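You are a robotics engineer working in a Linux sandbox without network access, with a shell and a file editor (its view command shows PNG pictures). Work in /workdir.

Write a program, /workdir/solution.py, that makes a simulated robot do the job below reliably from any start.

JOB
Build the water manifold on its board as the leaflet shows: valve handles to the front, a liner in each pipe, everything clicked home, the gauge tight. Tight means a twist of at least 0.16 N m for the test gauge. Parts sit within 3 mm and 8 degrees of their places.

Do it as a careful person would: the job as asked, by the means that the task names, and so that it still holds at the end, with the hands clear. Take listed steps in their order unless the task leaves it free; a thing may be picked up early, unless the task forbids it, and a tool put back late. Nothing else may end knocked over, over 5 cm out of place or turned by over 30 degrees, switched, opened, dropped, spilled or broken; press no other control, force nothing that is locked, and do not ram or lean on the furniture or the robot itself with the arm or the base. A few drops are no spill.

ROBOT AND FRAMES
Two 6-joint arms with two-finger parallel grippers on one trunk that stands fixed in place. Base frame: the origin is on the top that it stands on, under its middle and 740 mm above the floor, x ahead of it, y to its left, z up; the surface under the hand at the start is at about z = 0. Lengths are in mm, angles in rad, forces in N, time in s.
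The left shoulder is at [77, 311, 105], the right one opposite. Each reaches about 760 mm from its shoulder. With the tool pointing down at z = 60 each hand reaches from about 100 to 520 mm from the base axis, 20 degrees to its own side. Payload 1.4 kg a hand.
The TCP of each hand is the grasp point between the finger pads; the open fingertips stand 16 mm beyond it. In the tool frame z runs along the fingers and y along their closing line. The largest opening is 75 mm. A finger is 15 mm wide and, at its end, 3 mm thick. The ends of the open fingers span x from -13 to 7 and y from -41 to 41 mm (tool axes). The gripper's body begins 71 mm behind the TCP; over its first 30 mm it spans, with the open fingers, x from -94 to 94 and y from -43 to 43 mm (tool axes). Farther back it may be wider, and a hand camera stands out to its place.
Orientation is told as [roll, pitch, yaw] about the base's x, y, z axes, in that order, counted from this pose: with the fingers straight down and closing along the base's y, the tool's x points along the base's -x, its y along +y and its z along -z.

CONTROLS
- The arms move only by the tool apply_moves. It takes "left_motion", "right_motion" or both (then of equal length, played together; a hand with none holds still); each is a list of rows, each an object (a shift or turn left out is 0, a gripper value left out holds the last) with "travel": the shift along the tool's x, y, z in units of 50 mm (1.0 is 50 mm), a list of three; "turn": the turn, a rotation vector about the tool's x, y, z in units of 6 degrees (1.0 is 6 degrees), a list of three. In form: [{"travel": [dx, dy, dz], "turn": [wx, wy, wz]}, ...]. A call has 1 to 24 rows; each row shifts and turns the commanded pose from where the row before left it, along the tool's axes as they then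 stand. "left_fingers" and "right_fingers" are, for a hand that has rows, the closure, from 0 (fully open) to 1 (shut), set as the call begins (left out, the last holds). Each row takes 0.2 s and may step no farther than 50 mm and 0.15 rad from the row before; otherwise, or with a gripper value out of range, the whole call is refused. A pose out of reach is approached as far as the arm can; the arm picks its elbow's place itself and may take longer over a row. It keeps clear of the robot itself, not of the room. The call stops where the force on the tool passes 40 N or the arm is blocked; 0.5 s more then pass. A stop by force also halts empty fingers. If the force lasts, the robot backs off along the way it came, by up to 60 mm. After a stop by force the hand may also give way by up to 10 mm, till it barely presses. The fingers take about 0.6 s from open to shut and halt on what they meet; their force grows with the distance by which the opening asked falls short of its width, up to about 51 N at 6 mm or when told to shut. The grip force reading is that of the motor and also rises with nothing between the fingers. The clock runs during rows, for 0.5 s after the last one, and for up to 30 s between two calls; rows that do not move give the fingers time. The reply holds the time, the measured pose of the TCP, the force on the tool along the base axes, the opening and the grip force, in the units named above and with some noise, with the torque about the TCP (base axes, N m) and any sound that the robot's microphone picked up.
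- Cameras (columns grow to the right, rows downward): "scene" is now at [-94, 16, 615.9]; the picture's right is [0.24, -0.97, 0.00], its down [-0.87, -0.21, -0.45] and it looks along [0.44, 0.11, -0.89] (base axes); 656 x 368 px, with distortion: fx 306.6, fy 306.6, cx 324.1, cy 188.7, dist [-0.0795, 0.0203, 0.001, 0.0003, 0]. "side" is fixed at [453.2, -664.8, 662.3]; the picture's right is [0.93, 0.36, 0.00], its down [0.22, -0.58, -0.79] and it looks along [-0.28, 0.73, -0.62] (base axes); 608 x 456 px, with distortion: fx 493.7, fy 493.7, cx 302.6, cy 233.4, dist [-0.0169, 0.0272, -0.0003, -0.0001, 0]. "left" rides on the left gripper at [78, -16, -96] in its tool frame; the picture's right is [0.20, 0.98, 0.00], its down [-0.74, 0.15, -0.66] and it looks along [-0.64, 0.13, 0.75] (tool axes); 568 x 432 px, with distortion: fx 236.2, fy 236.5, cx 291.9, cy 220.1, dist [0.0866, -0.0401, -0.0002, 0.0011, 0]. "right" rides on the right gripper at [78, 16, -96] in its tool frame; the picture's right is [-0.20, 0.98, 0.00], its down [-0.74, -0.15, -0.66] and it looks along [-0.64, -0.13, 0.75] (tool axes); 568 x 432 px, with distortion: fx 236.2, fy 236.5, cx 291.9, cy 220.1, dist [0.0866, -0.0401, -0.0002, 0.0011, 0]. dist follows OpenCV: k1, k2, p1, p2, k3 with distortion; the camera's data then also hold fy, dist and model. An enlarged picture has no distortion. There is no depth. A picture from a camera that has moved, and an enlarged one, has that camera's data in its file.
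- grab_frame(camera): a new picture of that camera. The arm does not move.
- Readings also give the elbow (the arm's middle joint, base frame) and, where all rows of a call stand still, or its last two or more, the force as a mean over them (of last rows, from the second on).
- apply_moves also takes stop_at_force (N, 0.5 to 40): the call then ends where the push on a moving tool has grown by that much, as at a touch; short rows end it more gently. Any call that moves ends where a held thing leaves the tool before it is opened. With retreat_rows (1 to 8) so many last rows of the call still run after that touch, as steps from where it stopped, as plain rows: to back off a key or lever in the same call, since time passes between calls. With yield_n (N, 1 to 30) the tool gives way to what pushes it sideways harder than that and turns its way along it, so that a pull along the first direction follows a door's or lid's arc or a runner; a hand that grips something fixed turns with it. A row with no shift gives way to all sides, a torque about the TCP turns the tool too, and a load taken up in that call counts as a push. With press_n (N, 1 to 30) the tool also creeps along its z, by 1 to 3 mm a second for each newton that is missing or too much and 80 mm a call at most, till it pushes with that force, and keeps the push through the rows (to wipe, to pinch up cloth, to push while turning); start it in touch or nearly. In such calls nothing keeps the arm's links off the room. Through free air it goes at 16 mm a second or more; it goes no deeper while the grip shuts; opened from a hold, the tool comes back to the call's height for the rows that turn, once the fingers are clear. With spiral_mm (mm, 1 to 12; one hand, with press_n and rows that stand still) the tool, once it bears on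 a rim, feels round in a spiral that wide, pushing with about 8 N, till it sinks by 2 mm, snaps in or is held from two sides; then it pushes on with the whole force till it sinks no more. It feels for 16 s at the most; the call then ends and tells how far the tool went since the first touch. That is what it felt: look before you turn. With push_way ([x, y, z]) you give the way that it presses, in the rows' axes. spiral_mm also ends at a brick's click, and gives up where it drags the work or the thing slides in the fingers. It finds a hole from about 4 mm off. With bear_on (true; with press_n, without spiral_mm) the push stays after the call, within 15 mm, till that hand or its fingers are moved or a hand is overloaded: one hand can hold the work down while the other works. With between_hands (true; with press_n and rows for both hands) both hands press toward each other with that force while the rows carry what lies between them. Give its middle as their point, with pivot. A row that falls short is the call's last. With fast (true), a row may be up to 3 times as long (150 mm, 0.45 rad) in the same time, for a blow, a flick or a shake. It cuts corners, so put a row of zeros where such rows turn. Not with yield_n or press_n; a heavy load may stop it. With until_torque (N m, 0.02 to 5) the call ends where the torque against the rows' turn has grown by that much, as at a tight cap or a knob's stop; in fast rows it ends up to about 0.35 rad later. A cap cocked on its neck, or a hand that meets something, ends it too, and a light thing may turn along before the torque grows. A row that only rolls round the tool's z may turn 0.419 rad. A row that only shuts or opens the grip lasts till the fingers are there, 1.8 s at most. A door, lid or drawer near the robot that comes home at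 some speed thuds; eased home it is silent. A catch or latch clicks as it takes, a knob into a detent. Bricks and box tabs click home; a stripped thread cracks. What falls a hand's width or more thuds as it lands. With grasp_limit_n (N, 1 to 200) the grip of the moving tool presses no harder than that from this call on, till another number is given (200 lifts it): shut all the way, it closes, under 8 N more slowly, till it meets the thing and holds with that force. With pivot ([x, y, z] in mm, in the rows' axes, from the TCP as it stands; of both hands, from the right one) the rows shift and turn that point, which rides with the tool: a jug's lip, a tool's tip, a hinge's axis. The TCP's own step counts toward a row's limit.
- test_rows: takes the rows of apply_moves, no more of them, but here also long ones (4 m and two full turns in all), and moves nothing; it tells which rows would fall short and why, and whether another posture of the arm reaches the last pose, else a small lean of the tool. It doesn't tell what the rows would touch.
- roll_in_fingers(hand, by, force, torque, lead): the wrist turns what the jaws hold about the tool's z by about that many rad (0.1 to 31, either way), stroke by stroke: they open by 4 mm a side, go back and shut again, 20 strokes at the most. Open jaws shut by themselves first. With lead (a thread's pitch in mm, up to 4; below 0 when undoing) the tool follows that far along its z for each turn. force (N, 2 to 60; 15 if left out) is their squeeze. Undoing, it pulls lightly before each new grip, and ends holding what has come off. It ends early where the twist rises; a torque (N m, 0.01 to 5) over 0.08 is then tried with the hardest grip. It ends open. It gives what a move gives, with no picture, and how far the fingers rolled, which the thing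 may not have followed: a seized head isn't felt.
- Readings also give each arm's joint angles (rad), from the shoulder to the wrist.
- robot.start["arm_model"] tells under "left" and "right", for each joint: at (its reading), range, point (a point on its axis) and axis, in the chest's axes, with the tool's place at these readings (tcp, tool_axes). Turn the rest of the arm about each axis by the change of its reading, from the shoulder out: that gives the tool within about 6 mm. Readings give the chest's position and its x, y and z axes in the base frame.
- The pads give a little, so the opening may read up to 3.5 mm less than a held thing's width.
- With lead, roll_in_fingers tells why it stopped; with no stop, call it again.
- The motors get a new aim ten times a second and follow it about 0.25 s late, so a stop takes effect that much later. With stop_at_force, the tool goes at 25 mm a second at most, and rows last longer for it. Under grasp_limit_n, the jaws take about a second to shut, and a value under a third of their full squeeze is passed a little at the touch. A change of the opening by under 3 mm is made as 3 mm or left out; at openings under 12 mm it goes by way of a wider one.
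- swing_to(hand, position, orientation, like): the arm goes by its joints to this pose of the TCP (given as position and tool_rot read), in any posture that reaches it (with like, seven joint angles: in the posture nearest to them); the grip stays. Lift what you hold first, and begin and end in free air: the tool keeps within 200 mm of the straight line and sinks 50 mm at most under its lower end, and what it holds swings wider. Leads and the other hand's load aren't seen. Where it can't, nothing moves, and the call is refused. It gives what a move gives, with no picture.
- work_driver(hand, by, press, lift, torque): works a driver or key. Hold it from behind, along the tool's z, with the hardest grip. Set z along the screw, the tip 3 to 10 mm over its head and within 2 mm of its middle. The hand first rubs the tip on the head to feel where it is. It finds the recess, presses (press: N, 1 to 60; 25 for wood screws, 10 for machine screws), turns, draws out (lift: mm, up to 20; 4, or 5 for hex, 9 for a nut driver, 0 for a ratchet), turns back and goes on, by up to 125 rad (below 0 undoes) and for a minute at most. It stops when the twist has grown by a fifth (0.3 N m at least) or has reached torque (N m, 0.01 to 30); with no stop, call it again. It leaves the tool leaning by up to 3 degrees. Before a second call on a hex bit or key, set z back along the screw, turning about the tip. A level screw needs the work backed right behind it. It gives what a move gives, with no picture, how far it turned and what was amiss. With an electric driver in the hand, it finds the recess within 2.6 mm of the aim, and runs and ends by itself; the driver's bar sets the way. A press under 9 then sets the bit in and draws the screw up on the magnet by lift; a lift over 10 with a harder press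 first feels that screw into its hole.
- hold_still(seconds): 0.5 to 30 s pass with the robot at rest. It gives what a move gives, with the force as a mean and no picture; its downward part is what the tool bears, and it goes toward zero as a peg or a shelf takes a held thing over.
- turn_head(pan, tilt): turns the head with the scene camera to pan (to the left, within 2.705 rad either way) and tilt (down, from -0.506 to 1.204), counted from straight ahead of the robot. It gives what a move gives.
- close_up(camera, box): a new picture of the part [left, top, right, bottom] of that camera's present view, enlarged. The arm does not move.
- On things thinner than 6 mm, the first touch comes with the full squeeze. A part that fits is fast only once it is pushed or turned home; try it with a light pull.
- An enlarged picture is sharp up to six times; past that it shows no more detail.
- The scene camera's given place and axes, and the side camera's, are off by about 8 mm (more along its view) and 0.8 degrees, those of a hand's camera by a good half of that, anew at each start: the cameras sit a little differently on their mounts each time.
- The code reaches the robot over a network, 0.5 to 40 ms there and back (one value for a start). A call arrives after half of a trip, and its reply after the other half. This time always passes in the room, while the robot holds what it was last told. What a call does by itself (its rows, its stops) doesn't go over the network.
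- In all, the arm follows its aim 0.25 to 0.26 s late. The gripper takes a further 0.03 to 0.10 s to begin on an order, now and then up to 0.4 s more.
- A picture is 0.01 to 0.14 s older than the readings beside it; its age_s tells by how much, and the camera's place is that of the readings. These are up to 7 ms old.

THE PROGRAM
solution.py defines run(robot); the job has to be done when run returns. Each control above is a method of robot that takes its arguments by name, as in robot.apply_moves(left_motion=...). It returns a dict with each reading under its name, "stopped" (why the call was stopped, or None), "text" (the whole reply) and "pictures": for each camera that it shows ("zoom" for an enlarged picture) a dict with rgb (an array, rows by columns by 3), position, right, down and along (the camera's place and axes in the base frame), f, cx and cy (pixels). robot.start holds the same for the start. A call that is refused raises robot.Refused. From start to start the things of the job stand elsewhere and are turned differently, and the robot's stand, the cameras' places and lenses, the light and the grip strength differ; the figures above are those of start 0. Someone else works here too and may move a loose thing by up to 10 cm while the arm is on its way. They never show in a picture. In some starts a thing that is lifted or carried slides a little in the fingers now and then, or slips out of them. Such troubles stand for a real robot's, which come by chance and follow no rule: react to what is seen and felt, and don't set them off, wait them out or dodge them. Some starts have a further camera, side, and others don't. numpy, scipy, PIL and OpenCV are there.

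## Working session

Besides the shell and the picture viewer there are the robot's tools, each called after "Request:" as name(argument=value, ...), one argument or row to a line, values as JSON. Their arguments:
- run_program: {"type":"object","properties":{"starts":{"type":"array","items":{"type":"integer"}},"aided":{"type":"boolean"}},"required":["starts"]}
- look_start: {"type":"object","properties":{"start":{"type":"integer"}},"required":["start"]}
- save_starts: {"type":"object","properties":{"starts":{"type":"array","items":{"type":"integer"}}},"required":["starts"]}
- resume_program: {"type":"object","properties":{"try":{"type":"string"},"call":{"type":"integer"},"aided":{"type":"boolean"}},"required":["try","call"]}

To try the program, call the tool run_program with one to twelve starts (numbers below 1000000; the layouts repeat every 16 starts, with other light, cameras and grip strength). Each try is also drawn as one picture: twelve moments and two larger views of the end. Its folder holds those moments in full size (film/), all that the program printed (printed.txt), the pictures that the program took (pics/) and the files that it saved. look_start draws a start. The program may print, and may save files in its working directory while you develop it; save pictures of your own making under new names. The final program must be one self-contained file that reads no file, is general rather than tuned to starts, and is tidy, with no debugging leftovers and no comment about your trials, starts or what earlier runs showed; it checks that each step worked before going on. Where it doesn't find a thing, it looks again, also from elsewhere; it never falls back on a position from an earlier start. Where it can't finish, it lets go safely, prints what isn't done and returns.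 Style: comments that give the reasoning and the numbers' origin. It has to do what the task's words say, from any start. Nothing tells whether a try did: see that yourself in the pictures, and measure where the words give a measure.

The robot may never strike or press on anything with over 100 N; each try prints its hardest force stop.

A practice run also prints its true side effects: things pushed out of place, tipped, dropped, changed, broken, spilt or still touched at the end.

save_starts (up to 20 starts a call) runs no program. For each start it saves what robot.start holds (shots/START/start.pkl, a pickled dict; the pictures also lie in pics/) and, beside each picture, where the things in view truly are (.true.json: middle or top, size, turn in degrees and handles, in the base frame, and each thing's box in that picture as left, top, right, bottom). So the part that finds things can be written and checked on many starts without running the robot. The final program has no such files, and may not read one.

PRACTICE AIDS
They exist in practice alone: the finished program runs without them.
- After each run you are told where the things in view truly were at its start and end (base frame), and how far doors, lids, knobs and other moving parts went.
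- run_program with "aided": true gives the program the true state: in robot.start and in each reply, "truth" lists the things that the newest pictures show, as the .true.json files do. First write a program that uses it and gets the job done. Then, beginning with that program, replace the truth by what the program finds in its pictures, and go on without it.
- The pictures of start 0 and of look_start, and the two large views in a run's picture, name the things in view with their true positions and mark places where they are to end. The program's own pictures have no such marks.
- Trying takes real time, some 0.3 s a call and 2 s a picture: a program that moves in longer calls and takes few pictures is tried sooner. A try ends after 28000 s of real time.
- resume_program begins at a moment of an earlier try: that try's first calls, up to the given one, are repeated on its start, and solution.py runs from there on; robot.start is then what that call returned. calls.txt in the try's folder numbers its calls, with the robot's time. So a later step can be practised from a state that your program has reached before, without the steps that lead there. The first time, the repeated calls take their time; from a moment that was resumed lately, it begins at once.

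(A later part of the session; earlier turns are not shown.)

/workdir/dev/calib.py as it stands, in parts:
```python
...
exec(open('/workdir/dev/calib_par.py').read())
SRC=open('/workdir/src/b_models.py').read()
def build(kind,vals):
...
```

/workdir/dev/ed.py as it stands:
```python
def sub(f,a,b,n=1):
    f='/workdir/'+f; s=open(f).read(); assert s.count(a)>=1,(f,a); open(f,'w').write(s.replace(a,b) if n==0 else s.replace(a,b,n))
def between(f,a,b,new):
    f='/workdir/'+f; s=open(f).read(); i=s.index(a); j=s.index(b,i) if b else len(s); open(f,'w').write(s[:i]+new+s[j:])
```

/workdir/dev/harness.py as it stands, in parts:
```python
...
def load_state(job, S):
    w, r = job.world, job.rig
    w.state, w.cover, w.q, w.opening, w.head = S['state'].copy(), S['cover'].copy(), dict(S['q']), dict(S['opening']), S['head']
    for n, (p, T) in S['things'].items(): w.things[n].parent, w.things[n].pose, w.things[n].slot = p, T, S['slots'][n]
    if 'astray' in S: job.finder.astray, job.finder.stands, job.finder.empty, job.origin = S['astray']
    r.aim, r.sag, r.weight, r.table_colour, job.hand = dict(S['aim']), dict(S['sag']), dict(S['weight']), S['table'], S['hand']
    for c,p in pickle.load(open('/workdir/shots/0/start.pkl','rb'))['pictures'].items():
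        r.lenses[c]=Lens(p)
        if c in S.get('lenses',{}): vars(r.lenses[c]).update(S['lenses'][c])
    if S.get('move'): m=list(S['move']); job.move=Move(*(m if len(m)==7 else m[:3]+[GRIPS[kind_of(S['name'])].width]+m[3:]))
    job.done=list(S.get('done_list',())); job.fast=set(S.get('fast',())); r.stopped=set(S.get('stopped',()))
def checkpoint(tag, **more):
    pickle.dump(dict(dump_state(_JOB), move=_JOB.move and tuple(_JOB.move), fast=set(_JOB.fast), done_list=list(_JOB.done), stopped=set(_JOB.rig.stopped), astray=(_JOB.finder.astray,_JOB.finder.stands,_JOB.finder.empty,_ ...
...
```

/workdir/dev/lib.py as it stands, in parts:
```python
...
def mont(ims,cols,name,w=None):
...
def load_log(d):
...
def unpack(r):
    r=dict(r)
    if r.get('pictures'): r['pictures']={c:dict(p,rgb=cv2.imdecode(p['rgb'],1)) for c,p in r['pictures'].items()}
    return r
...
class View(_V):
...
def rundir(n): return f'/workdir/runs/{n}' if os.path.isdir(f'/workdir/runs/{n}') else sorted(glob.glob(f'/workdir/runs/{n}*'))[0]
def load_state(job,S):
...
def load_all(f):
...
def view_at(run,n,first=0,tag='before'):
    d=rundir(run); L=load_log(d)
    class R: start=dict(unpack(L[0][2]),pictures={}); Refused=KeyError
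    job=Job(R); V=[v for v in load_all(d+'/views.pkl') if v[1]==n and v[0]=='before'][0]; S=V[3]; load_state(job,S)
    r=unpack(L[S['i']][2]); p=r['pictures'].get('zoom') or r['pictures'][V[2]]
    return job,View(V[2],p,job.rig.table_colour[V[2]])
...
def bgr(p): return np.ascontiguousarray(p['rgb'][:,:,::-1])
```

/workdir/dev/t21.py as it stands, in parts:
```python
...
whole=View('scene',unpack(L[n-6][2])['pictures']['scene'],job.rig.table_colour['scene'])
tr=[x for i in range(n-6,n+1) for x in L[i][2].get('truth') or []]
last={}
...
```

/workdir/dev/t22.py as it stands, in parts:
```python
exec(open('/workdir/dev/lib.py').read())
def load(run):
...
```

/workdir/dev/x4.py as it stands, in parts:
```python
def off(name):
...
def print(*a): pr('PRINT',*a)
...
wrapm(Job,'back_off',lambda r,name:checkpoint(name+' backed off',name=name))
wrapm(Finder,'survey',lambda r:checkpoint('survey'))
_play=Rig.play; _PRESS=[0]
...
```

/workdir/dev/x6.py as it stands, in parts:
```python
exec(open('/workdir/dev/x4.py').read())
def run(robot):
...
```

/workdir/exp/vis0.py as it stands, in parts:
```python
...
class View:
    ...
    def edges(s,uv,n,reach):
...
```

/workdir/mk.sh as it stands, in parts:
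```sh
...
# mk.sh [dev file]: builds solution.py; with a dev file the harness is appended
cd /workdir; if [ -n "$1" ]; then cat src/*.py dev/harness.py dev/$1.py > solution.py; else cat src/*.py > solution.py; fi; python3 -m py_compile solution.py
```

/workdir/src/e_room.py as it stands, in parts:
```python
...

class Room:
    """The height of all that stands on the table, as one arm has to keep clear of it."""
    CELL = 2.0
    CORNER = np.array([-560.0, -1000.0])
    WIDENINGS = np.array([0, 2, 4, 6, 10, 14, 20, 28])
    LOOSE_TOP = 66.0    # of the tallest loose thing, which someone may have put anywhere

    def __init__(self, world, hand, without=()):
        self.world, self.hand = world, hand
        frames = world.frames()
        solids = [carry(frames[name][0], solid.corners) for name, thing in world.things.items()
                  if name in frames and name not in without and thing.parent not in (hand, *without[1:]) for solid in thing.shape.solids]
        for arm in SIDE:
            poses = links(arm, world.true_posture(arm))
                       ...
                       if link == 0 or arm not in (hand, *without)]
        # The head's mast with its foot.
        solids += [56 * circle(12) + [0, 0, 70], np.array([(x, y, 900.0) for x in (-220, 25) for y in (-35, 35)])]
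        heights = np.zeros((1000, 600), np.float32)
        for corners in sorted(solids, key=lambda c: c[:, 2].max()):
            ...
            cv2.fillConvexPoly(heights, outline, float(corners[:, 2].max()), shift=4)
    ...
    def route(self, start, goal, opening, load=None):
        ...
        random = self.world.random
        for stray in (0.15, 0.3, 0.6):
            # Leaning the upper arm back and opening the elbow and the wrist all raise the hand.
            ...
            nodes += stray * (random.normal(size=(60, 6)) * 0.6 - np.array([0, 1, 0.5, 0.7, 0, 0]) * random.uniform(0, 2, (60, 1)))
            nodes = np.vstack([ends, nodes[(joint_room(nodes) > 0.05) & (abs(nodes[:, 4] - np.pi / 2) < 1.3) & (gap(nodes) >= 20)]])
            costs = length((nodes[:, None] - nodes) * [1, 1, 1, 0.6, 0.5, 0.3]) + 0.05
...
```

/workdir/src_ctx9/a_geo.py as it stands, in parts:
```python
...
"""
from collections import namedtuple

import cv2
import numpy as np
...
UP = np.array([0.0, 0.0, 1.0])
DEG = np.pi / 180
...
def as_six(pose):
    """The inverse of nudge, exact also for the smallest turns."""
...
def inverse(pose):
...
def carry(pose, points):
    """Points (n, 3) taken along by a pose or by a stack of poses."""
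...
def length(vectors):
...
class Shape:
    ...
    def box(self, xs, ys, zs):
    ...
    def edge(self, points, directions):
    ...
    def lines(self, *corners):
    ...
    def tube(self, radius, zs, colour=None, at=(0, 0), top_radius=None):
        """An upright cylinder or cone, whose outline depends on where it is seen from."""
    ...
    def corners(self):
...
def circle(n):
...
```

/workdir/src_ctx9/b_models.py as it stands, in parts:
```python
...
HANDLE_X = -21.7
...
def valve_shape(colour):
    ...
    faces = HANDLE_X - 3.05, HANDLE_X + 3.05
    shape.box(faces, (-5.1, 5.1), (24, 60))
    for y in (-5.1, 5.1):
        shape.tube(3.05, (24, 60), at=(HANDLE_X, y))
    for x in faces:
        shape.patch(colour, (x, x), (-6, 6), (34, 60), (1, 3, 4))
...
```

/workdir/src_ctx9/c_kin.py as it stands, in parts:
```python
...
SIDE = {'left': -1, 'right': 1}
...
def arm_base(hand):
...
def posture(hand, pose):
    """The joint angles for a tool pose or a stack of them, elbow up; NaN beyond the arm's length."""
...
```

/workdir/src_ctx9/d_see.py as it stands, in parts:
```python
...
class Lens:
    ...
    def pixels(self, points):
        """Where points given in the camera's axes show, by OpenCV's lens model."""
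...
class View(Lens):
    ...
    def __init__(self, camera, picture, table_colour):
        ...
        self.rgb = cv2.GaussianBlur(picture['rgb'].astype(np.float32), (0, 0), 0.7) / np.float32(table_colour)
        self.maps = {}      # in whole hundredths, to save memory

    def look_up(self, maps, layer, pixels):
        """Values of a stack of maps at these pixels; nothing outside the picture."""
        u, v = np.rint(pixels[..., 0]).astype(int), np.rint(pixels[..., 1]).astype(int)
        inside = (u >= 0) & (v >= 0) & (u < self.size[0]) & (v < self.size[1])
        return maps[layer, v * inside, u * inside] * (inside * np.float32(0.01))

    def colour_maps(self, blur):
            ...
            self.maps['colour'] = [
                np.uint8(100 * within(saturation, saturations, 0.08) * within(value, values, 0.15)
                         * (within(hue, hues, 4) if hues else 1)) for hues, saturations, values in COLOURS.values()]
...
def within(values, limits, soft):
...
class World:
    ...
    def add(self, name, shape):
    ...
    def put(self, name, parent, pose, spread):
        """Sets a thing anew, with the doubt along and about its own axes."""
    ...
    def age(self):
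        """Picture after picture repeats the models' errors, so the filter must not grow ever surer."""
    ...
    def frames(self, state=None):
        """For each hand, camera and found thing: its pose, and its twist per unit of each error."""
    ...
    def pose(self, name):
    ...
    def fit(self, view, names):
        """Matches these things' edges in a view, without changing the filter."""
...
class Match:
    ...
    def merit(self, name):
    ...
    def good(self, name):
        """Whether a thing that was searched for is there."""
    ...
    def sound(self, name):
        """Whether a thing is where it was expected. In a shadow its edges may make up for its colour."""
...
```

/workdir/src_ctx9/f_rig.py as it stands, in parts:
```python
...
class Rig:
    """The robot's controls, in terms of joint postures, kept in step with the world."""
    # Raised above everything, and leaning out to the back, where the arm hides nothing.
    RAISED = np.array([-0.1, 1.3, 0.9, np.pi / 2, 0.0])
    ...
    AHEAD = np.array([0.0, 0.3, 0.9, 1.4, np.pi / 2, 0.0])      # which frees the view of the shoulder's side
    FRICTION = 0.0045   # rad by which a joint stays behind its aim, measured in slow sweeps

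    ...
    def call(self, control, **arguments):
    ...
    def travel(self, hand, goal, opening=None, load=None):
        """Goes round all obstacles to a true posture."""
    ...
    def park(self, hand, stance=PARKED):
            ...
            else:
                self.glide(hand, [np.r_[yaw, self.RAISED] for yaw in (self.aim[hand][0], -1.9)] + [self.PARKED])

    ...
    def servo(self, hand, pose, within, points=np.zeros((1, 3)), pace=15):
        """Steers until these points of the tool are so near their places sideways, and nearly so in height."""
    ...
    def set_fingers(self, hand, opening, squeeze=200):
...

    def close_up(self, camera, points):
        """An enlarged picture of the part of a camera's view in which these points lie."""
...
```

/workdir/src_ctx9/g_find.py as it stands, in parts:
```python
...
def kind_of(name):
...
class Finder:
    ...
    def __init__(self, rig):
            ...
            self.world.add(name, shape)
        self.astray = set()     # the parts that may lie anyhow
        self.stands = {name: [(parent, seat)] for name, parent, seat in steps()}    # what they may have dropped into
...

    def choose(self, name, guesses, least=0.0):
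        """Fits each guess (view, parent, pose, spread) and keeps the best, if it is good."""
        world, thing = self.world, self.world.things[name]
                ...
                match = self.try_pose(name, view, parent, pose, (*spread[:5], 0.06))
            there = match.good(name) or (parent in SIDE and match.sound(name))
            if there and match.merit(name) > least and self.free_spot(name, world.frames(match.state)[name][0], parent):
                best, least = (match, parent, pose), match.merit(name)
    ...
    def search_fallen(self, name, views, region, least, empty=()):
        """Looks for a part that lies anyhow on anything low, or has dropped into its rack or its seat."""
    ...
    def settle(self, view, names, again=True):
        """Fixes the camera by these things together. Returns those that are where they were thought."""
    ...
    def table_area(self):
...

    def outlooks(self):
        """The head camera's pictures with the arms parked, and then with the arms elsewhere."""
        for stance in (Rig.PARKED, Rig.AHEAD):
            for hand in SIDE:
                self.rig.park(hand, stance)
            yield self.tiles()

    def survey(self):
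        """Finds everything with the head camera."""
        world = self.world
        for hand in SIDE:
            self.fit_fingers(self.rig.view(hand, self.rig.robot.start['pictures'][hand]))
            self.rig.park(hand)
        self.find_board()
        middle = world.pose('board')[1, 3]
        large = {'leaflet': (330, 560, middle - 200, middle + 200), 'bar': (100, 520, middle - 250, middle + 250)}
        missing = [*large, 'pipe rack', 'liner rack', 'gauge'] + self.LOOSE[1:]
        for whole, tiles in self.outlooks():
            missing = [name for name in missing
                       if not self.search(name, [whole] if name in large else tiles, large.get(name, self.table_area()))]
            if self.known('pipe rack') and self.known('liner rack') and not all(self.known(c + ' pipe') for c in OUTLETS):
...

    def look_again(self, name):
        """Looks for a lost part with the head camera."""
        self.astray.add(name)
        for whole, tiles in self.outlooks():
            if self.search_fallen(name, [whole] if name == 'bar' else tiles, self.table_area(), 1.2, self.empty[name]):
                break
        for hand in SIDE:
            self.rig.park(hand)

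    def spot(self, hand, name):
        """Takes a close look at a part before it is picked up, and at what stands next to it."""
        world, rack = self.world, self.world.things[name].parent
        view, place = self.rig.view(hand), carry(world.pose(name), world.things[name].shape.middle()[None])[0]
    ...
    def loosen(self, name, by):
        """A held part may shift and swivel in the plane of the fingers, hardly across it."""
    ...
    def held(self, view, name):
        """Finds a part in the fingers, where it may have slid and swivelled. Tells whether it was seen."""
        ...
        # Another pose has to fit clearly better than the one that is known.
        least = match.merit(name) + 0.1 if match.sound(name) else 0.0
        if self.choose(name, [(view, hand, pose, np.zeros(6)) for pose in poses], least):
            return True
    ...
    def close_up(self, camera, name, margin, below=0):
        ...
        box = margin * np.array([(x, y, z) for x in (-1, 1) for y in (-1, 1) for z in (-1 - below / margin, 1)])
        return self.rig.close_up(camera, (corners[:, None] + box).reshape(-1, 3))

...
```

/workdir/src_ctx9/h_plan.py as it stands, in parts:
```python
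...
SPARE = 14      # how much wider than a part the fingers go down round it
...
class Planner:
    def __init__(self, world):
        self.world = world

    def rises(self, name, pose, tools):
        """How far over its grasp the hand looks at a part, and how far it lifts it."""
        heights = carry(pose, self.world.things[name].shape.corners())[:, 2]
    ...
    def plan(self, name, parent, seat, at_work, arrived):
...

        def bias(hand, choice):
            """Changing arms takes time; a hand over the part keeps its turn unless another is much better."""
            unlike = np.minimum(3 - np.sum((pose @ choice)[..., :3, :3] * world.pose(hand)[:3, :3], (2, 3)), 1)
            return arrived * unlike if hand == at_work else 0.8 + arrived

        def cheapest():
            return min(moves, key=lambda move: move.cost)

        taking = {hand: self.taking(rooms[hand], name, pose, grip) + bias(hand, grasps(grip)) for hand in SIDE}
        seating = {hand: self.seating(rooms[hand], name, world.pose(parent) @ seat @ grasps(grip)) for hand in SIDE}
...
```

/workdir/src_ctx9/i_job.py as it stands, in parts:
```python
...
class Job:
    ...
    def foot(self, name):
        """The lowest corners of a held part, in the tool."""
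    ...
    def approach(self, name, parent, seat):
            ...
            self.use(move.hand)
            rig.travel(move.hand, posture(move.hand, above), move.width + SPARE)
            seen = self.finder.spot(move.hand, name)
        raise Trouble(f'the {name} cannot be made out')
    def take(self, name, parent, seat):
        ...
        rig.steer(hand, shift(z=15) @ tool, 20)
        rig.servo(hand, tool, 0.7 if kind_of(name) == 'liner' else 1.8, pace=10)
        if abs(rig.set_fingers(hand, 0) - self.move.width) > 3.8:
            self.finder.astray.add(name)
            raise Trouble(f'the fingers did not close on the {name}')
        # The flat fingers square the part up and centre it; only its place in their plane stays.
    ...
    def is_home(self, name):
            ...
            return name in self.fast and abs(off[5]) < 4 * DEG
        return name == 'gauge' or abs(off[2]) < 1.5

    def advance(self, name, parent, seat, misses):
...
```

View /workdir/view/a.png

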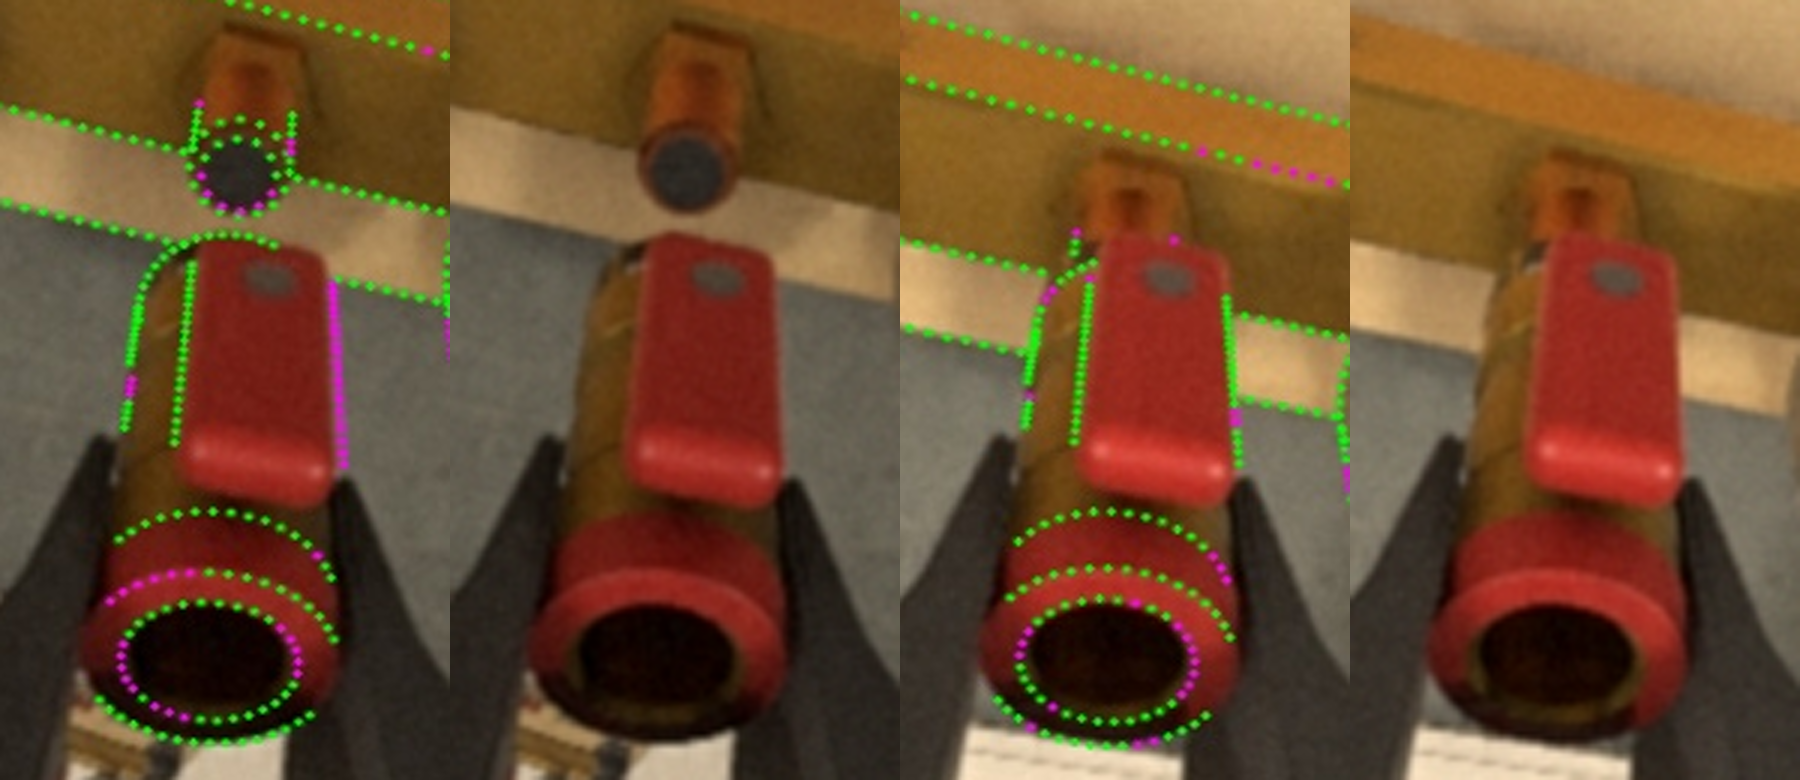

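```bash
cd /workdir && cat > dev/t23.py <<'E'
# rectified views of the valve handle's outer face, from hand views of standing valves
exec(open('/workdir/dev/lib.py').read())
ims=[]
for run in sys.argv[1:]:
    d=rundir(run); L=load_log(d)
    class R: start=dict(unpack(L[0][2]),pictures={}); Refused=KeyError
    job=Job(R); w=job.world; V={v[1]:v for v in load_all(d+'/views.pkl') if v[0]=='after'}; c=[]
    for n,v in V.items():
        if v[2]=='scene': continue
        S=v[3]; load_state(job,S); F=w.frames(); cam=F[v[2]+' camera'][0]
        for nm in S['names']:
            if kind_of(nm)=='valve' and w.things[nm].parent not in SIDE:
                eye=(inverse(F[nm][0])@cam)[:3,3]
                if eye[0]<-70 and abs(eye[1])<25 and length(eye)<230: c.append((length(eye),n,nm,eye,inverse(cam)@F[nm][0]))
    for _,n,nm,eye,T in sorted(c,key=lambda a:a[0])[:4]:
        p=unpack(L[V[n][3]['i']][2])['pictures']; p=p.get('zoom') or p[V[n][2]]; lens=Lens(p)
        y,z=np.meshgrid(np.arange(14,-14,-.1),np.arange(72,8,-.1)); px=lens.pixels(carry(T,np.stack([0*y+HANDLE_X-3.05,y,z],-1))).astype(np.float32)
        m=cv2.remap(bgr(p),px,None,cv2.INTER_CUBIC)
        for zz in range(10,72,5): cv2.line(m,(0,(72-zz)*10),(25,(72-zz)*10),(0,255,255),1); cv2.putText(m,str(zz),(0,(72-zz)*10),0,.4,(0,255,255))
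        for yy in (-8.15,0,8.15): cv2.line(m,(int(140-yy*10),280),(int(140-yy*10),320),(0,255,0),1)
        cv2.putText(m,'%.0f %.0f %.0f'%tuple(eye),(60,630),0,.5,(255,255,255)); ims.append(m)
mont(ims,6,'/workdir/view/a.png')
E
OMP_NUM_THREADS=1 python3 dev/t23.py 034_start2 034_start1 021_start0
```

```text
(no output)
```

View /workdir/view/a.png

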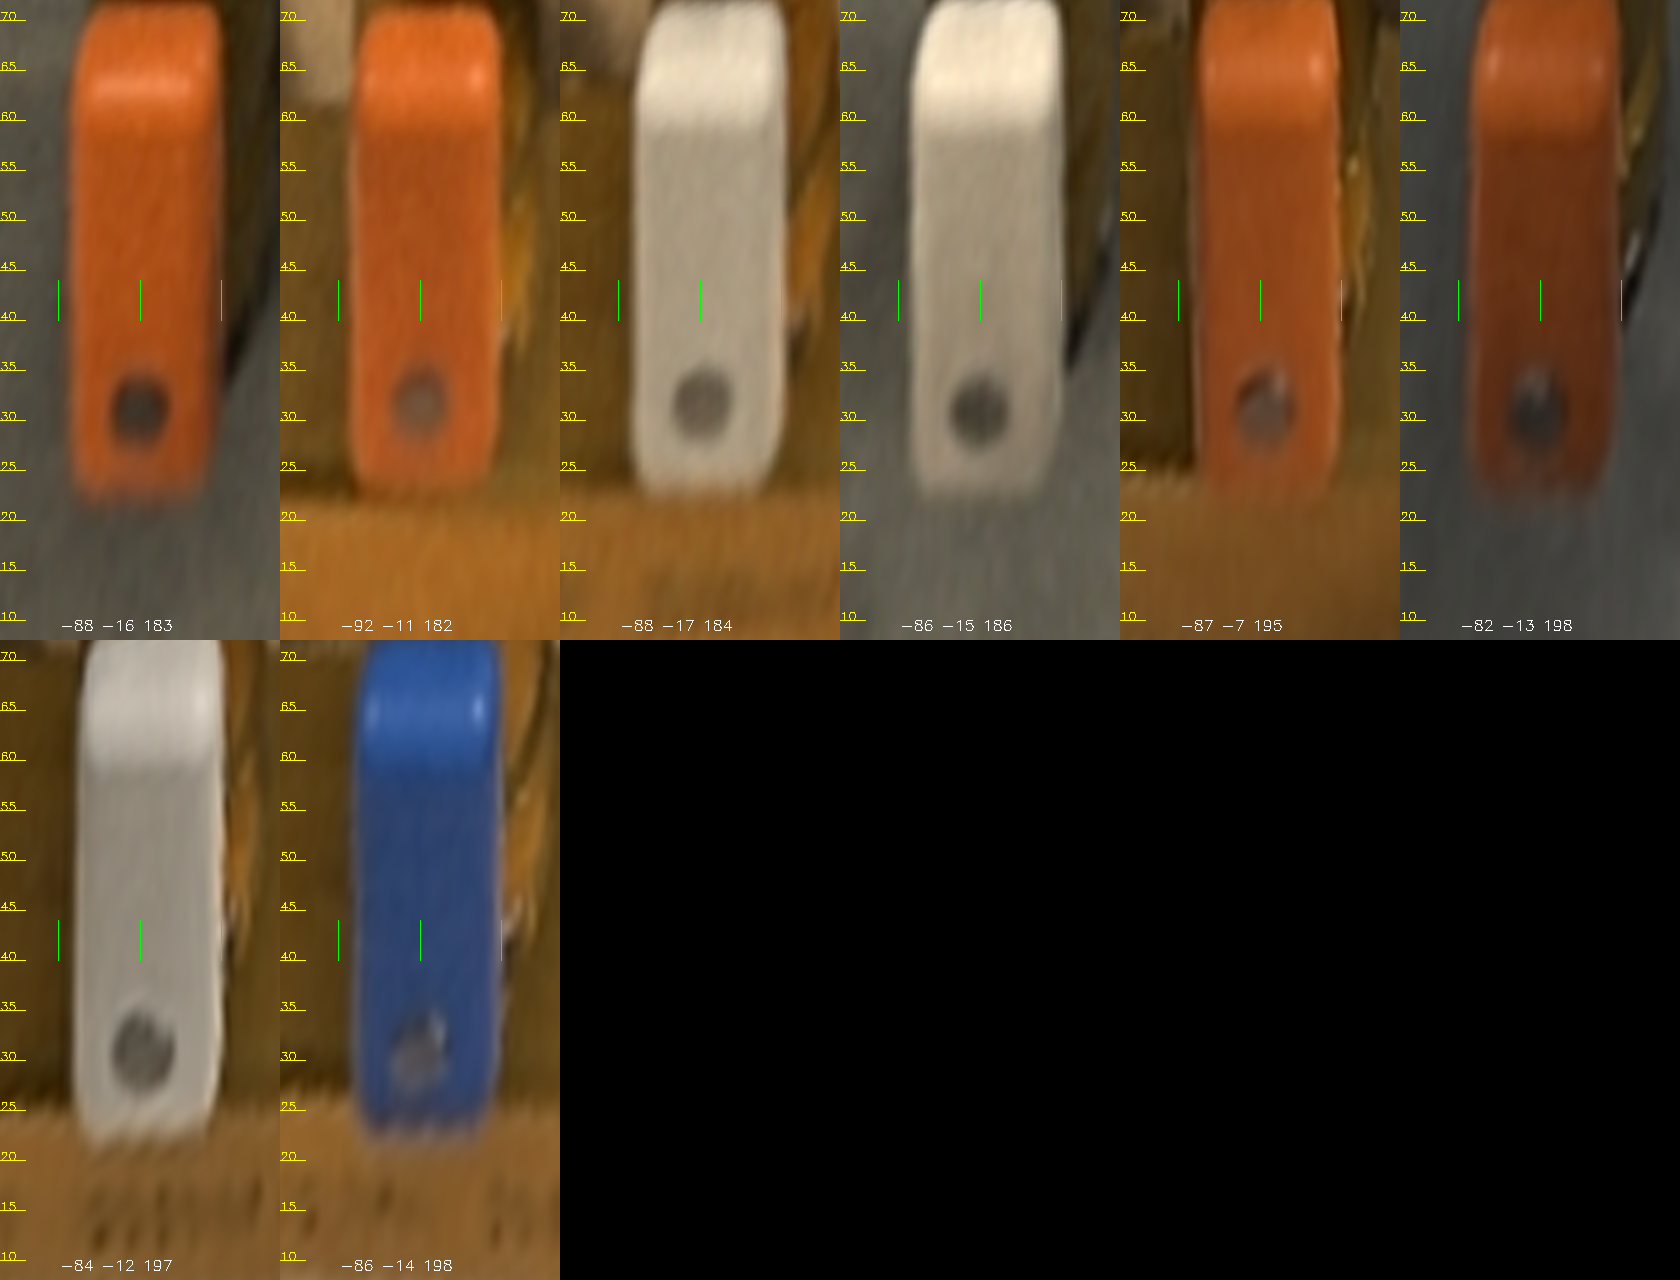

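```bash
cd /workdir && python3 - <<'E'
exec(open('dev/ed.py').read())
between('src/b_models.py',"    shape.box(faces, (-5.1, 5.1), (24, 60))","    for x in faces:","""    shape.box(faces, (-4.8, 4.8), (24, 60))
    for y in (-4.8, 4.8):
        shape.tube(3.05, (24, 60), at=(HANDLE_X, y))
    # Its ends and its screw, as they show from above, tell how far a held valve has swivelled.
    for x, z in ((-19.1, 62.0), (-24.6, 22.4)):
        shape.lines((x, -6.5, z), (x, 6.5, z))
    screw = circle(10)[:, [2, 0, 1]]
    shape.edge(screw * [0, 2.85, 3.9] + [faces[0], 0, 31.2], np.cross([1, 0, 0], screw))
""")
E
cat > dev/t24.py <<'E'
# replays the held() estimates of a run with the present models: t24.py kind run...
exec(open('/workdir/dev/lib.py').read())
kind=sys.argv[1]
for run in sys.argv[2:]:
    d=rundir(run); L=load_log(d)
    class R: start=dict(unpack(L[0][2]),pictures={}); Refused=KeyError
    job=Job(R); w=job.world; V=[v for v in load_all(d+'/views.pkl') if v[0]=='before' and v[2]!='scene']; seen={}
    for v in V:
        S=v[3]; load_state(job,S)
        for nm,t in w.things.items():
            if t.slot and t.parent==v[2] and kind_of(nm)==kind:
                p=unpack(L[S['i']][2])['pictures']; view=View(v[2],p.get('zoom') or p[v[2]],job.rig.table_colour[v[2]])
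                was=inverse(w.pose(v[2]))@w.pose(nm)
                if nm not in seen or v[1]-seen[nm][1]>14: seen[nm]=[was,v[1]]; print('\n',run[4:],nm,v[1],end=' ')
                seen[nm][1]=v[1]; w.put(nm,v[2],seen[nm][0],(0,0,0,0,0,.12*(kind=='valve'))); job.finder.loosen(nm,float(os.environ.get('BY',1.7)))
                m=w.fit(view,[nm]); F=w.frames(m.state); h=as_six(inverse(seen[nm][0])@inverse(F[v[2]][0])@F[nm][0])
                print('%d(%.1f %.1f %.1f°)'%(100*m.edges[nm],h[0],h[2],h[4]/DEG),end=' ')
print()
E
export OMP_NUM_THREADS=1; python3 dev/t24.py valve 034_start2 034_start1; git -C . status >/dev/null 2>&1; cp src/b_models.py /tmp/new.py; cp src_ctx9/b_models.py src/; echo OLD; python3 dev/t24.py valve 034_start2 034_start1; cp /tmp/new.py src/b_models.py
```

```text
 start2 red valve 202 82(1.1 0.0 -0.9°) 85(1.0 -0.1 -0.8°) 79(0.5 0.8 -0.9°) 83(0.8 0.3 -0.8°) 84(0.7 0.2 -0.6°) 82(1.1 0.2 -1.1°) 82(0.8 0.2 -0.7°) 80(0.9 0.3 -0.9°) 
 start2 red valve 259 81(0.1 0.5 0.3°) 86(-1.1 0.6 1.1°) 81(-0.0 0.5 0.4°) 82(-0.8 1.5 0.3°) 
 start2 blue valve 292 92(-1.4 1.2 -0.2°) 87(-1.1 0.7 -0.1°) 90(-1.7 1.5 -0.1°) 89(-1.7 1.6 -0.3°) 
 start2 white valve 322 90(0.3 -0.3 -1.5°) 92(0.2 -0.4 -1.5°) 91(0.4 0.0 -1.9°) 94(0.6 -0.4 -1.8°) 
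 start2 orange valve 354 83(-1.1 1.0 -0.3°) 91(-0.7 0.1 -0.0°) 90(-0.7 0.3 -0.2°) 92(-0.9 0.3 -0.2°) 
 start1 red valve 208 95(-1.1 0.2 -0.4°) 91(-1.4 0.3 -0.1°) 93(-1.6 0.6 -0.2°) 92(-1.3 0.9 -0.7°) 
 start1 blue valve 240 97(0.7 0.7 -0.5°) 91(0.4 1.0 -0.4°) 95(0.5 0.9 -0.4°) 92(0.5 1.0 -0.5°) 
 start1 white valve 272 92(0.1 0.2 -0.5°) 89(-0.1 0.4 -0.5°) 92(0.1 0.1 -0.5°) 88(0.2 0.1 -0.7°) 
 start1 orange valve 304 94(-0.0 0.7 -0.6°) 94(-0.3 0.8 -0.4°) 90(-0.2 1.1 -0.6°) 87(-0.2 1.1 -0.6°) 
OLD

 start2 red valve 202 77(0.3 0.2 -0.2°) 72(0.2 0.2 -0.0°) 69(0.2 0.5 -0.3°) 73(0.4 0.2 -0.3°) 73(0.3 0.1 -0.1°) 74(0.7 0.1 -0.5°) 69(0.4 0.1 -0.0°) 74(0.4 0.2 -0.2°) 
 start2 red valve 259 76(0.8 -0.4 0.7°) 79(-1.4 0.8 1.5°) 76(0.4 -0.3 0.8°) 78(3.0 0.4 -1.8°) 
 start2 blue valve 292 83(-1.2 0.9 0.0°) 80(2.5 -0.7 -2.1°) 83(-1.3 1.0 -0.1°) 84(-1.4 1.1 -0.1°) 
 start2 white valve 322 87(0.6 -1.0 -1.2°) 93(0.5 -1.0 -1.2°) 86(0.4 -0.6 -1.4°) 90(0.6 -0.8 -1.5°) 
 start2 orange valve 354 80(-1.7 1.3 0.0°) 76(-1.4 0.5 0.3°) 77(-0.9 0.4 -0.0°) 85(-1.1 0.4 0.2°) 
 start1 red valve 208 94(-0.2 -0.6 -0.5°) 84(-0.6 -0.2 -0.4°) 87(-1.3 0.2 -0.1°) 87(-0.8 0.1 -0.6°) 
 start1 blue valve 240 84(0.6 0.7 -0.3°) 87(3.5 0.3 -2.4°) 86(1.2 0.4 -0.6°) 87(1.5 0.3 -0.8°) 
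 start1 white valve 272 89(0.5 -0.3 -0.6°) 76(-0.7 0.5 -0.0°) 87(1.6 -0.6 -1.2°) 88(3.2 -0.8 -2.5°) 
 start1 orange valve 304 84(0.5 0.4 -0.7°) 79(-0.5 0.8 -0.2°) 87(2.5 0.5 -2.4°) 89(2.6 0.4 -2.5°) 
```

```bash
cd /workdir && python3 - <<'E'
exec(open('dev/ed.py').read())
# held: stricter alternatives
sub('src/g_find.py',"def choose(self, name, guesses, least=0.0):\n        \"\"\"Fits each guess (view, parent, pose, spread) and keeps the best, if it is good.\"\"\"",
 "def choose(self, name, guesses, least=0.0, edges=0.0):\n        \"\"\"Fits each guess (view, parent, pose, spread) and keeps the best, if it has this merit and share of edges.\"\"\"")
sub('src/g_find.py',"            there = match.good(name) or (parent in SIDE and match.sound(name))\n",
 "            there = (match.good(name) or (parent in SIDE and match.sound(name))) and match.edges[name] > edges\n")
sub('src/g_find.py',"""        least = match.merit(name) + 0.1 if match.sound(name) else 0.0
        if self.choose(name, [(view, hand, pose, np.zeros(6)) for pose in poses], least):""",
"""        least = np.array([match.merit(name), match.edges[name]]) + 0.1 if match.sound(name) else (0, 0)
        if self.choose(name, [(view, hand, pose, np.zeros(6)) for pose in poses], *least):""")
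# room
sub('src/e_room.py',"""        # The head's mast with its foot.
        solids += [56 * circle(12) + [0, 0, 70], np.array([(x, y, 900.0) for x in (-220, 25) for y in (-35, 35)])]
""","""        # The head's mast with its foot, and the other shoulder, with the room that the robot keeps round them.
        solids += [56 * circle(12) + [0, 0, 70], np.array([(x, y, 900.0) for x in (-220, 30) for y in (-42, 42)]),
                   60 * circle(12) + arm_base(hand)[:3, 3] * [1, -1, 0] + 220 * UP]
""")
sub('src/e_room.py',"for stray in (0.15, 0.3, 0.6):","for stray in (0.15, 0.3, 0.6, 0.3, 0.6):")
sub('src/e_room.py',"""            nodes = np.vstack([ends, nodes[(joint""","""            nodes[:3] = [np.r_[yaw, RAISED] for yaw in (*ends[:, 0], -1.9)]
            nodes = np.vstack([ends, nodes[(joint""")
sub('src/e_room.py',"class Room:","""# Postures: raised above everything (at any turn of the shoulder); leaning out to the back, where the
# arm hides next to nothing; and held out ahead, which frees the view of what the parked arm does hide.
RAISED = np.array([-0.1, 1.3, 0.9, np.pi / 2, 0.0])
PARKED = np.array([-2.25, 0.6, 0.7, 0.55, np.pi / 2, 0.0])
AHEAD = np.array([0.0, 0.3, 0.9, 1.4, np.pi / 2, 0.0])


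class Room:""")
between('src/f_rig.py',"    # Raised above everything","    FRICTION","")
for f in ('f_rig','g_find'):
    s=open(f'src/{f}.py').read(); open(f'src/{f}.py','w').write(s.replace('self.RAISED','RAISED').replace('self.PARKED','PARKED').replace('Rig.PARKED','PARKED').replace('Rig.AHEAD','AHEAD'))
# failed grasps
sub('src/h_plan.py',"""        self.world = world

    def rises""","""        self.world = world
        self.failed = []    # part, hand and tool pose of the grasps that came to nothing

    def rises""")
between('src/h_plan.py',"        def bias(hand, choice):","        def cheapest","""        def bias(hand, choice):
            \"\"\"Changing arms takes time; a hand over the part keeps its turn unless another is much better.\"\"\"
            def unlike(tool):
                return np.minimum(3 - np.sum((pose @ choice)[..., :3, :3] * tool[:3, :3], (2, 3)), 1)

            shunned = sum(0.5 + 3 * (unlike(tool) < 0.15) for *whose, tool in self.failed if whose == [name, hand])
            return shunned + (arrived * unlike(world.pose(hand)) if hand == at_work else 0.8 + arrived)

""")
sub('src/i_job.py',"""        rig.servo(hand, tool, 0.7 if kind_of(name) == 'liner' else 1.8, pace=10)
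        if abs(rig.set_fingers(hand, 0) - self.move.width) > 3.8:
            self.finder.astray.add(name)
""","""        miss = rig.servo(hand, tool, 0.7 if kind_of(name) == 'liner' else 1.8, pace=10)
        if length(miss[0]) > 6 or abs(rig.set_fingers(hand, 0) - self.move.width) > 3.8:
            self.finder.astray.add(name)
            self.planner.failed.append((name, hand, tool))
""")
sub('src/i_job.py',"""            rig.travel(move.hand, posture(move.hand, above), move.width + SPARE)
""","""            self.planner.failed.append((name, move.hand, above))    # unless the hand gets there
            rig.travel(move.hand, posture(move.hand, above), move.width + SPARE)
            self.planner.failed.pop()
""")
sub('src/i_job.py',"""        \"\"\"Looks at a part that was let go. Half the allowed offsets leave room for the look's own error.\"\"\"""",
"""        \"\"\"Looks at a part that was let go. Half the allowed turn leaves room for the look's own error.\"\"\"""")
sub('src/i_job.py',"""        return name == 'gauge' or abs(off[2]) < 1.5
""","""        # The clamps and the caps only snap home with the bar and the liners right down.
        return name == 'gauge' or abs(off[2]) < 4
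""")
# change detection
sub('src/d_see.py',"""        self.maps = {}      # in whole hundredths, to save memory
""","""        self.maps = {}      # in whole hundredths, to save memory
        self.heeded = 1     # which pixels count for their colour

    def heed_changes(self, earlier):
        \"\"\"Leaves only the colours of what differs by more than noise from an earlier, like picture.\"\"\"
        change = abs(np.log((self.rgb + 0.2) / (earlier + 0.2))).max(2)
        self.heeded, self.maps = cv2.dilate(np.uint8(cv2.blur(change, (3, 3)) > 0.1), np.ones((3, 3))), {}
""")
sub('src/d_see.py',"np.uint8(100 * within(saturation","np.uint8(100 * self.heeded * within(saturation")
E
grep -n "RAISED\|PARKED\|AHEAD" src/f_rig.py src/g_find.py dev/x*.py | cut -c1-150; sed -n '/def tiles/,/def table_area/p' src/g_find.py | head -3
```

```text
src/f_rig.py:111:    def park(self, hand, stance=PARKED):
src/f_rig.py:116:                self.glide(hand, [np.r_[yaw, RAISED] for yaw in (self.aim[hand][0], -1.9)] + [PARKED])
src/g_find.py:251:        for stance in (PARKED, AHEAD):
dev/x1.py:5:        rig.glide(h, [up, rig.PARKED]); pr(h, rig.reply['stopped'], w.q[h] - rig.aim[h])
    def tiles(self):
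        """The head camera's view of the job's area, and enlarged pictures that cover it."""
        rig, middle = self.rig, self.world.pose('board')[1, 3]
```

```bash
cd /workdir && python3 - <<'E'
exec(open('dev/ed.py').read())
between('src/f_rig.py',"    def close_up(self, camera, points):",None,'''    def box(self, camera, points):
        """The part of a camera's view in which these points lie."""
        lens = self.lenses[camera]
        pixels = lens.pixels(carry(inverse(self.world.pose(camera + ' camera')), points))
        low, high = np.clip(pixels.min(0), 0, lens.size), np.clip(pixels.max(0), 0, lens.size)
        half = lens.size / 2 * np.clip(((high - low) / lens.size).max(), 1 / 6, 1)
        middle = np.clip((low + high) / 2, half, lens.size - half)
        return np.r_[middle - half, middle + half].tolist()

    def enlarged(self, camera, box):
        reply = self.call('close_up', camera=camera, box=box)
        self.world.age()
        return View(camera, reply['pictures']['zoom'], self.table_colour[camera])
''')
sub('src/g_find.py',"return self.rig.close_up(camera, (corners[:, None] + box).reshape(-1, 3))","return self.rig.enlarged(camera, self.rig.box(camera, (corners[:, None] + box).reshape(-1, 3)))")
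between('src/g_find.py',"    def tiles(self):","    def table_area","")
between('src/g_find.py',"    def outlooks(self):","    def survey",'''    def outlooks(self):
        """The head camera's view and enlarged tiles of the job's area, with the arms parked and then elsewhere."""
        rig, middle = self.rig, self.world.pose('board')[1, 3]
        tile = np.array([(x, y, z) for x in (-130, 130) for y in (-200, 200) for z in (0, 60)], float)
        for stance in (PARKED, AHEAD):
            for hand in SIDE:
                rig.park(hand, stance)
            whole = rig.view('scene')
            self.settle(whole, ['board'])
            self.boxes = self.boxes or [rig.box('scene', tile + [x, middle + y, 0]) for y in (0, 360, -360) for x in (170, 390)]
            tiles = [rig.enlarged('scene', box) for box in self.boxes]
            for view in tiles[:2]:
                self.settle(view, ['board'])
            yield whole, tiles

''')
sub('src/g_find.py',"""        middle = world.pose('board')[1, 3]
        large =""","""        middle = world.pose('board')[1, 3]
        self.rig.call('turn_head', pan=float(np.arctan2(middle, 400)), tilt=0.95)
        large =""")
sub('src/g_find.py',"""        for whole, tiles in self.outlooks():
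            missing =""","""        for whole, tiles in self.outlooks():
            self.first_seen = self.first_seen or [tile.rgb for tile in tiles]
            missing =""")
between('src/g_find.py',"    def look_again","    def spot",'''    def look_again(self, name):
        """Looks for a lost part with the head camera, first among what has changed since the survey."""
        self.astray.add(name)
        for whole, tiles in self.outlooks():
            changes = [tile.changed_since(earlier) for tile, earlier in zip(tiles, self.first_seen)]
            if any(self.search_fallen(name, views, self.table_area(), 1.2, self.empty[name])
                   for views in ([[whole]] if name == 'bar' else [changes, tiles])):
                break
        for hand in SIDE:
            self.rig.park(hand)

''')
sub('src/g_find.py',"""        self.astray = set() ""","""        self.boxes = self.first_seen = None     # the head camera's tiles, and what they showed in the survey
        self.astray = set() """)
between('src/d_see.py',"    def heed_changes","    def look_up",'''    def changed_since(self, earlier):
        """This view with colours only where it differs by more than noise from an earlier, like picture."""
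        change = abs(np.log((self.rgb + 0.2) / (earlier + 0.2))).max(2)
        view = copy(self)
        view.heeded, view.maps = cv2.dilate(np.uint8(cv2.blur(change, (3, 3)) > 0.1), np.ones((3, 3))), {}
        return view

''')
sub('src/a_geo.py',"from collections import namedtuple\n","from collections import namedtuple\nfrom copy import copy\n")
sub('dev/harness.py',"    if 'astray' in S:","    if RESUME and os.path.exists(os.path.dirname(RESUME)+'/first.pkl'): job.finder.boxes, job.finder.first_seen = pickle.load(open(os.path.dirname(RESUME)+'/first.pkl','rb')); save_first(job)\n    if 'astray' in S:")
sub('dev/harness.py',"def checkpoint(","def save_first(job): pickle.dump((job.finder.boxes, job.finder.first_seen), open('first.pkl','wb'))\ndef checkpoint(")
sub('dev/x4.py',"lambda r:checkpoint('survey'))","lambda r:(save_first(_JOB),checkpoint('survey')))")
sub('dev/t21.py',"tr=[x for i","""i0=[k for k,l in enumerate(L) if l[0]=='close_up'][0]
def K(p): return np.array([[p['f'],0,p['cx']],[0,p.get('fy',p['f']),p['cy']],[0,0,1]])@np.array([p['right'],p['down'],p['along']])
for k in range(6):
    a,b=(unpack(L[i][2])['pictures']['zoom'] for i in (i0+k,n-5+k))
    e=View('scene',a,job.rig.table_colour['scene']).rgb
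    tiles[k]=tiles[k].changed_since(cv2.warpPerspective(e,K(b)@np.linalg.inv(K(a)),tuple(int(v) for v in tiles[k].size),borderMode=cv2.BORDER_REPLICATE))
tr=[x for i""")
E
export OMP_NUM_THREADS=1; (timeout 500 python3 dev/t21.py 032_start4 241 >/tmp/a.txt 2>&1 &); timeout 500 python3 dev/t21.py 032_start3 249; timeout 300 python3 dev/t21.py 032_start5 229; cat /tmp/a.txt
```

```text
bar 6s table [384. 186.  24.] tilt 1 merit 1.80 (100/84/70) err [ 3. -4. -2.] true tilt 0
first clamp 18s table [450. 398.  12.] tilt 1 merit 2.06 (100/98/95) err [ 1. -6.  3.] true tilt 0
second clamp 16s table [408. 467.   8.] tilt 1 merit 2.03 (100/95/95) err [ 5. -3. -1.] true tilt 0
gauge 9s holder [398. 564.  35.] tilt 1 merit 1.55 (90/61/89) err [ 5. -4.  3.] true tilt 13
red valve 20s table [353. 100.  30.] tilt 133 merit 1.38 (86/51/70) err [ 178. -323.   -3.] true tilt 0
blue valve 20s table [171. 518.   7.] tilt 90 merit 1.80 (100/84/83) err [ 6.  1. -5.] true tilt 90
white valve 36s table [ 328. -108.   39.] tilt 52 merit 1.39 (89/56/66) err [  61. -488.    6.] true tilt 0
orange valve 20s table [325. 143.  34.] tilt 0 merit 1.90 (94/90/86) err [ 3. -5.  1.] true tilt 0
red pipe 3s table [ 579. -335.   30.] tilt 53 merit 1.63 (100/69/75) err [-42. -16.  22.] true tilt 90
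blue pipe 3s table [ 475. -226.    8.] tilt 90 merit 1.92 (100/83/97) err [ 1. -5. -0.] true tilt 90
white pipe 17s table [361. -72.  21.] tilt 103 merit 1.69 (84/78/83) err [ 2.  3. -3.] true tilt 66
orange pipe 6s table [ 301. -220.   33.] tilt 111 merit 1.77 (98/75/88) err [-12.  -5.   5.] true tilt 98
blue liner 11s table [99. 37. -3.] tilt 93 merit 1.68 (92/78/73) err [  5.  -4. -10.] true tilt 84
white liner 10s table [ 343. -166.   39.] tilt 3 merit 1.62 (100/61/86) err [-65.  48.  32.] true tilt 84
orange liner 11s table [ 342. -165.   60.] tilt 76 merit 1.58 (100/58/84) err [-66.  49.  53.] true tilt 84
red cap 2s table [ 179. -120.    2.] tilt 91 merit 1.86 (100/86/85)
blue cap 2s table [449. -18.  21.] tilt 49 merit 1.71 (69/83/94)
white cap 8s table [334.  47.  12.] tilt 179 merit 1.73 (97/92/46)
orange cap 3s table [ 296. -113.   56.] tilt 143 merit 1.42 (79/63/67)
bar 4s table [391. 181.  27.] tilt 2 merit 1.84 (100/88/73) err [10. -8.  1.] true tilt 0
first clamp 14s table [428. 395.   5.] tilt 1 merit 1.94 (100/93/84) err [15. -7. -4.] true tilt 0
second clamp 13s table [289. 450.   8.] tilt 1 merit 1.78 (100/81/74) err [14. -7. -1.] true tilt 0
gauge 7s table [323. 581.  17.] tilt 178 merit 1.67 (100/65/86) err [18. -4. -6.] true tilt 180
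red valve 15s table [285. 491.  14.] tilt 89 merit 1.80 (100/83/81) err [ 11. -11.   2.] true tilt 90
blue valve 13s table [346. 486.   9.] tilt 89 merit 1.82 (92/85/83) err [ 21.  -0. -11.] true tilt 91
white valve 26s table [198. 384.  15.] tilt 89 merit 1.64 (97/80/53) err [15. -4. -4.] true tilt 90
orange valve 14s table [293. 464.  48.] tilt 126 merit 1.53 (100/57/77) err [180. 125.  14.] true tilt 174
red pipe 3s table [226. -76.   4.] tilt 91 merit 1.81 (96/80/86) err [11. -8. -4.] true tilt 90
blue pipe 3s table [ 301. -189.   19.] tilt 90 merit 1.82 (100/83/84) err [ 10. -10.  -3.] true tilt 90
white pipe 11s pipe rack [ 369. -136.   49.] tilt 0 merit 1.39 (35/94/52) err [ 9. -9.  1.] true tilt 0
orange pipe 3s table [ 467. -201.    9.] tilt 90 merit 1.84 (100/83/83) err [ 7. -9.  1.] true tilt 90
red liner 8s table [279.  25.  31.] tilt 172 merit 1.74 (100/70/94) err [ 8. -8.  3.] true tilt 180
blue liner 9s table [ 360. -175.   34.] tilt 145 merit 1.61 (97/57/94) err [72. -9. 15.] true tilt 60
white liner 9s table [ 353. -171.   54.] tilt 79 merit 1.61 (100/57/92) err [65. -5. 35.] true tilt 60
orange liner 8s table [ 365. -260.   36.] tilt 77 merit 1.59 (100/52/96) err [ 77. -94.  17.] true tilt 60
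orange cap 2s table [ 53. 162.  11.] tilt 107 merit 1.72 (100/67/94)
bar 7s table [345. 149.  21.] tilt 81 merit 1.70 (100/78/69) err [-5.  3.  1.] true tilt 73
first clamp 21s table [258. 546.   9.] tilt 1 merit 1.95 (100/94/82) err [-2.  3. -0.] true tilt 0
second clamp 20s table [324. 125.  16.] tilt 5 merit 1.75 (74/85/96) err [1. 4. 4.] true tilt 163
gauge 10s table [356. 423.  26.] tilt 89 merit 1.83 (100/82/82) err [-4.  1.  1.] true tilt 90
red valve 23s table [230. 420.  32.] tilt 0 merit 1.83 (100/88/75) err [-1.  3. -1.] true tilt 0
blue valve 22s table [150. 493.  31.] tilt 159 merit 1.51 (100/62/64) err [  7. -39.  19.] true tilt 90
white valve 40s table [291. 375.  31.] tilt 0 merit 1.76 (100/89/68) err [-1.  4. -2.] true tilt 0
orange valve 24s table [336.  64.  31.] tilt 102 merit 1.47 (91/68/52) err [ 185. -435.   -0.] true tilt 46
red pipe 5s table [340. -33.   9.] tilt 92 merit 1.92 (94/92/86) err [-5.  3.  1.] true tilt 90
blue pipe 4s table [368. -77.  21.] tilt 109 merit 1.87 (100/78/96) err [-25.   6.  13.] true tilt 90
white pipe 19s pipe rack [ 355. -125.   51.] tilt 1 merit 1.70 (83/90/64) err [-5.  2.  3.] true tilt 0
orange pipe 6s table [165. 530.  32.] tilt 51 merit 1.66 (95/69/79) err [-195.  741.  -16.] true tilt 0
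red liner 13s table [ 278. -163.   17.] tilt 103 merit 1.75 (88/79/90) err [-3.  2. -3.] true tilt 106
blue liner 10s table [ 274. -161.   24.] tilt 104 merit 1.79 (100/76/90) err [-7.  4.  4.] true tilt 106
white liner 10s table [ 220. -227.    5.] tilt 129 merit 1.69 (100/69/85) err [-4.  2. -2.] true tilt 84
orange liner 10s table [ 340. -160.   37.] tilt 5 merit 1.63 (100/59/90) err [59.  5. 17.] true tilt 106
red cap 3s table [337. -12.  36.] tilt 155 merit 1.54 (100/60/72)
blue cap 2s table [ 153. -144.    6.] tilt 91 merit 1.92 (100/87/93)
white cap 8s table [325. 400.  17.] tilt 138 merit 1.58 (37/96/83)
orange cap 3s table [328. -10.  68.] tilt 173 merit 1.58 (100/52/94)
```

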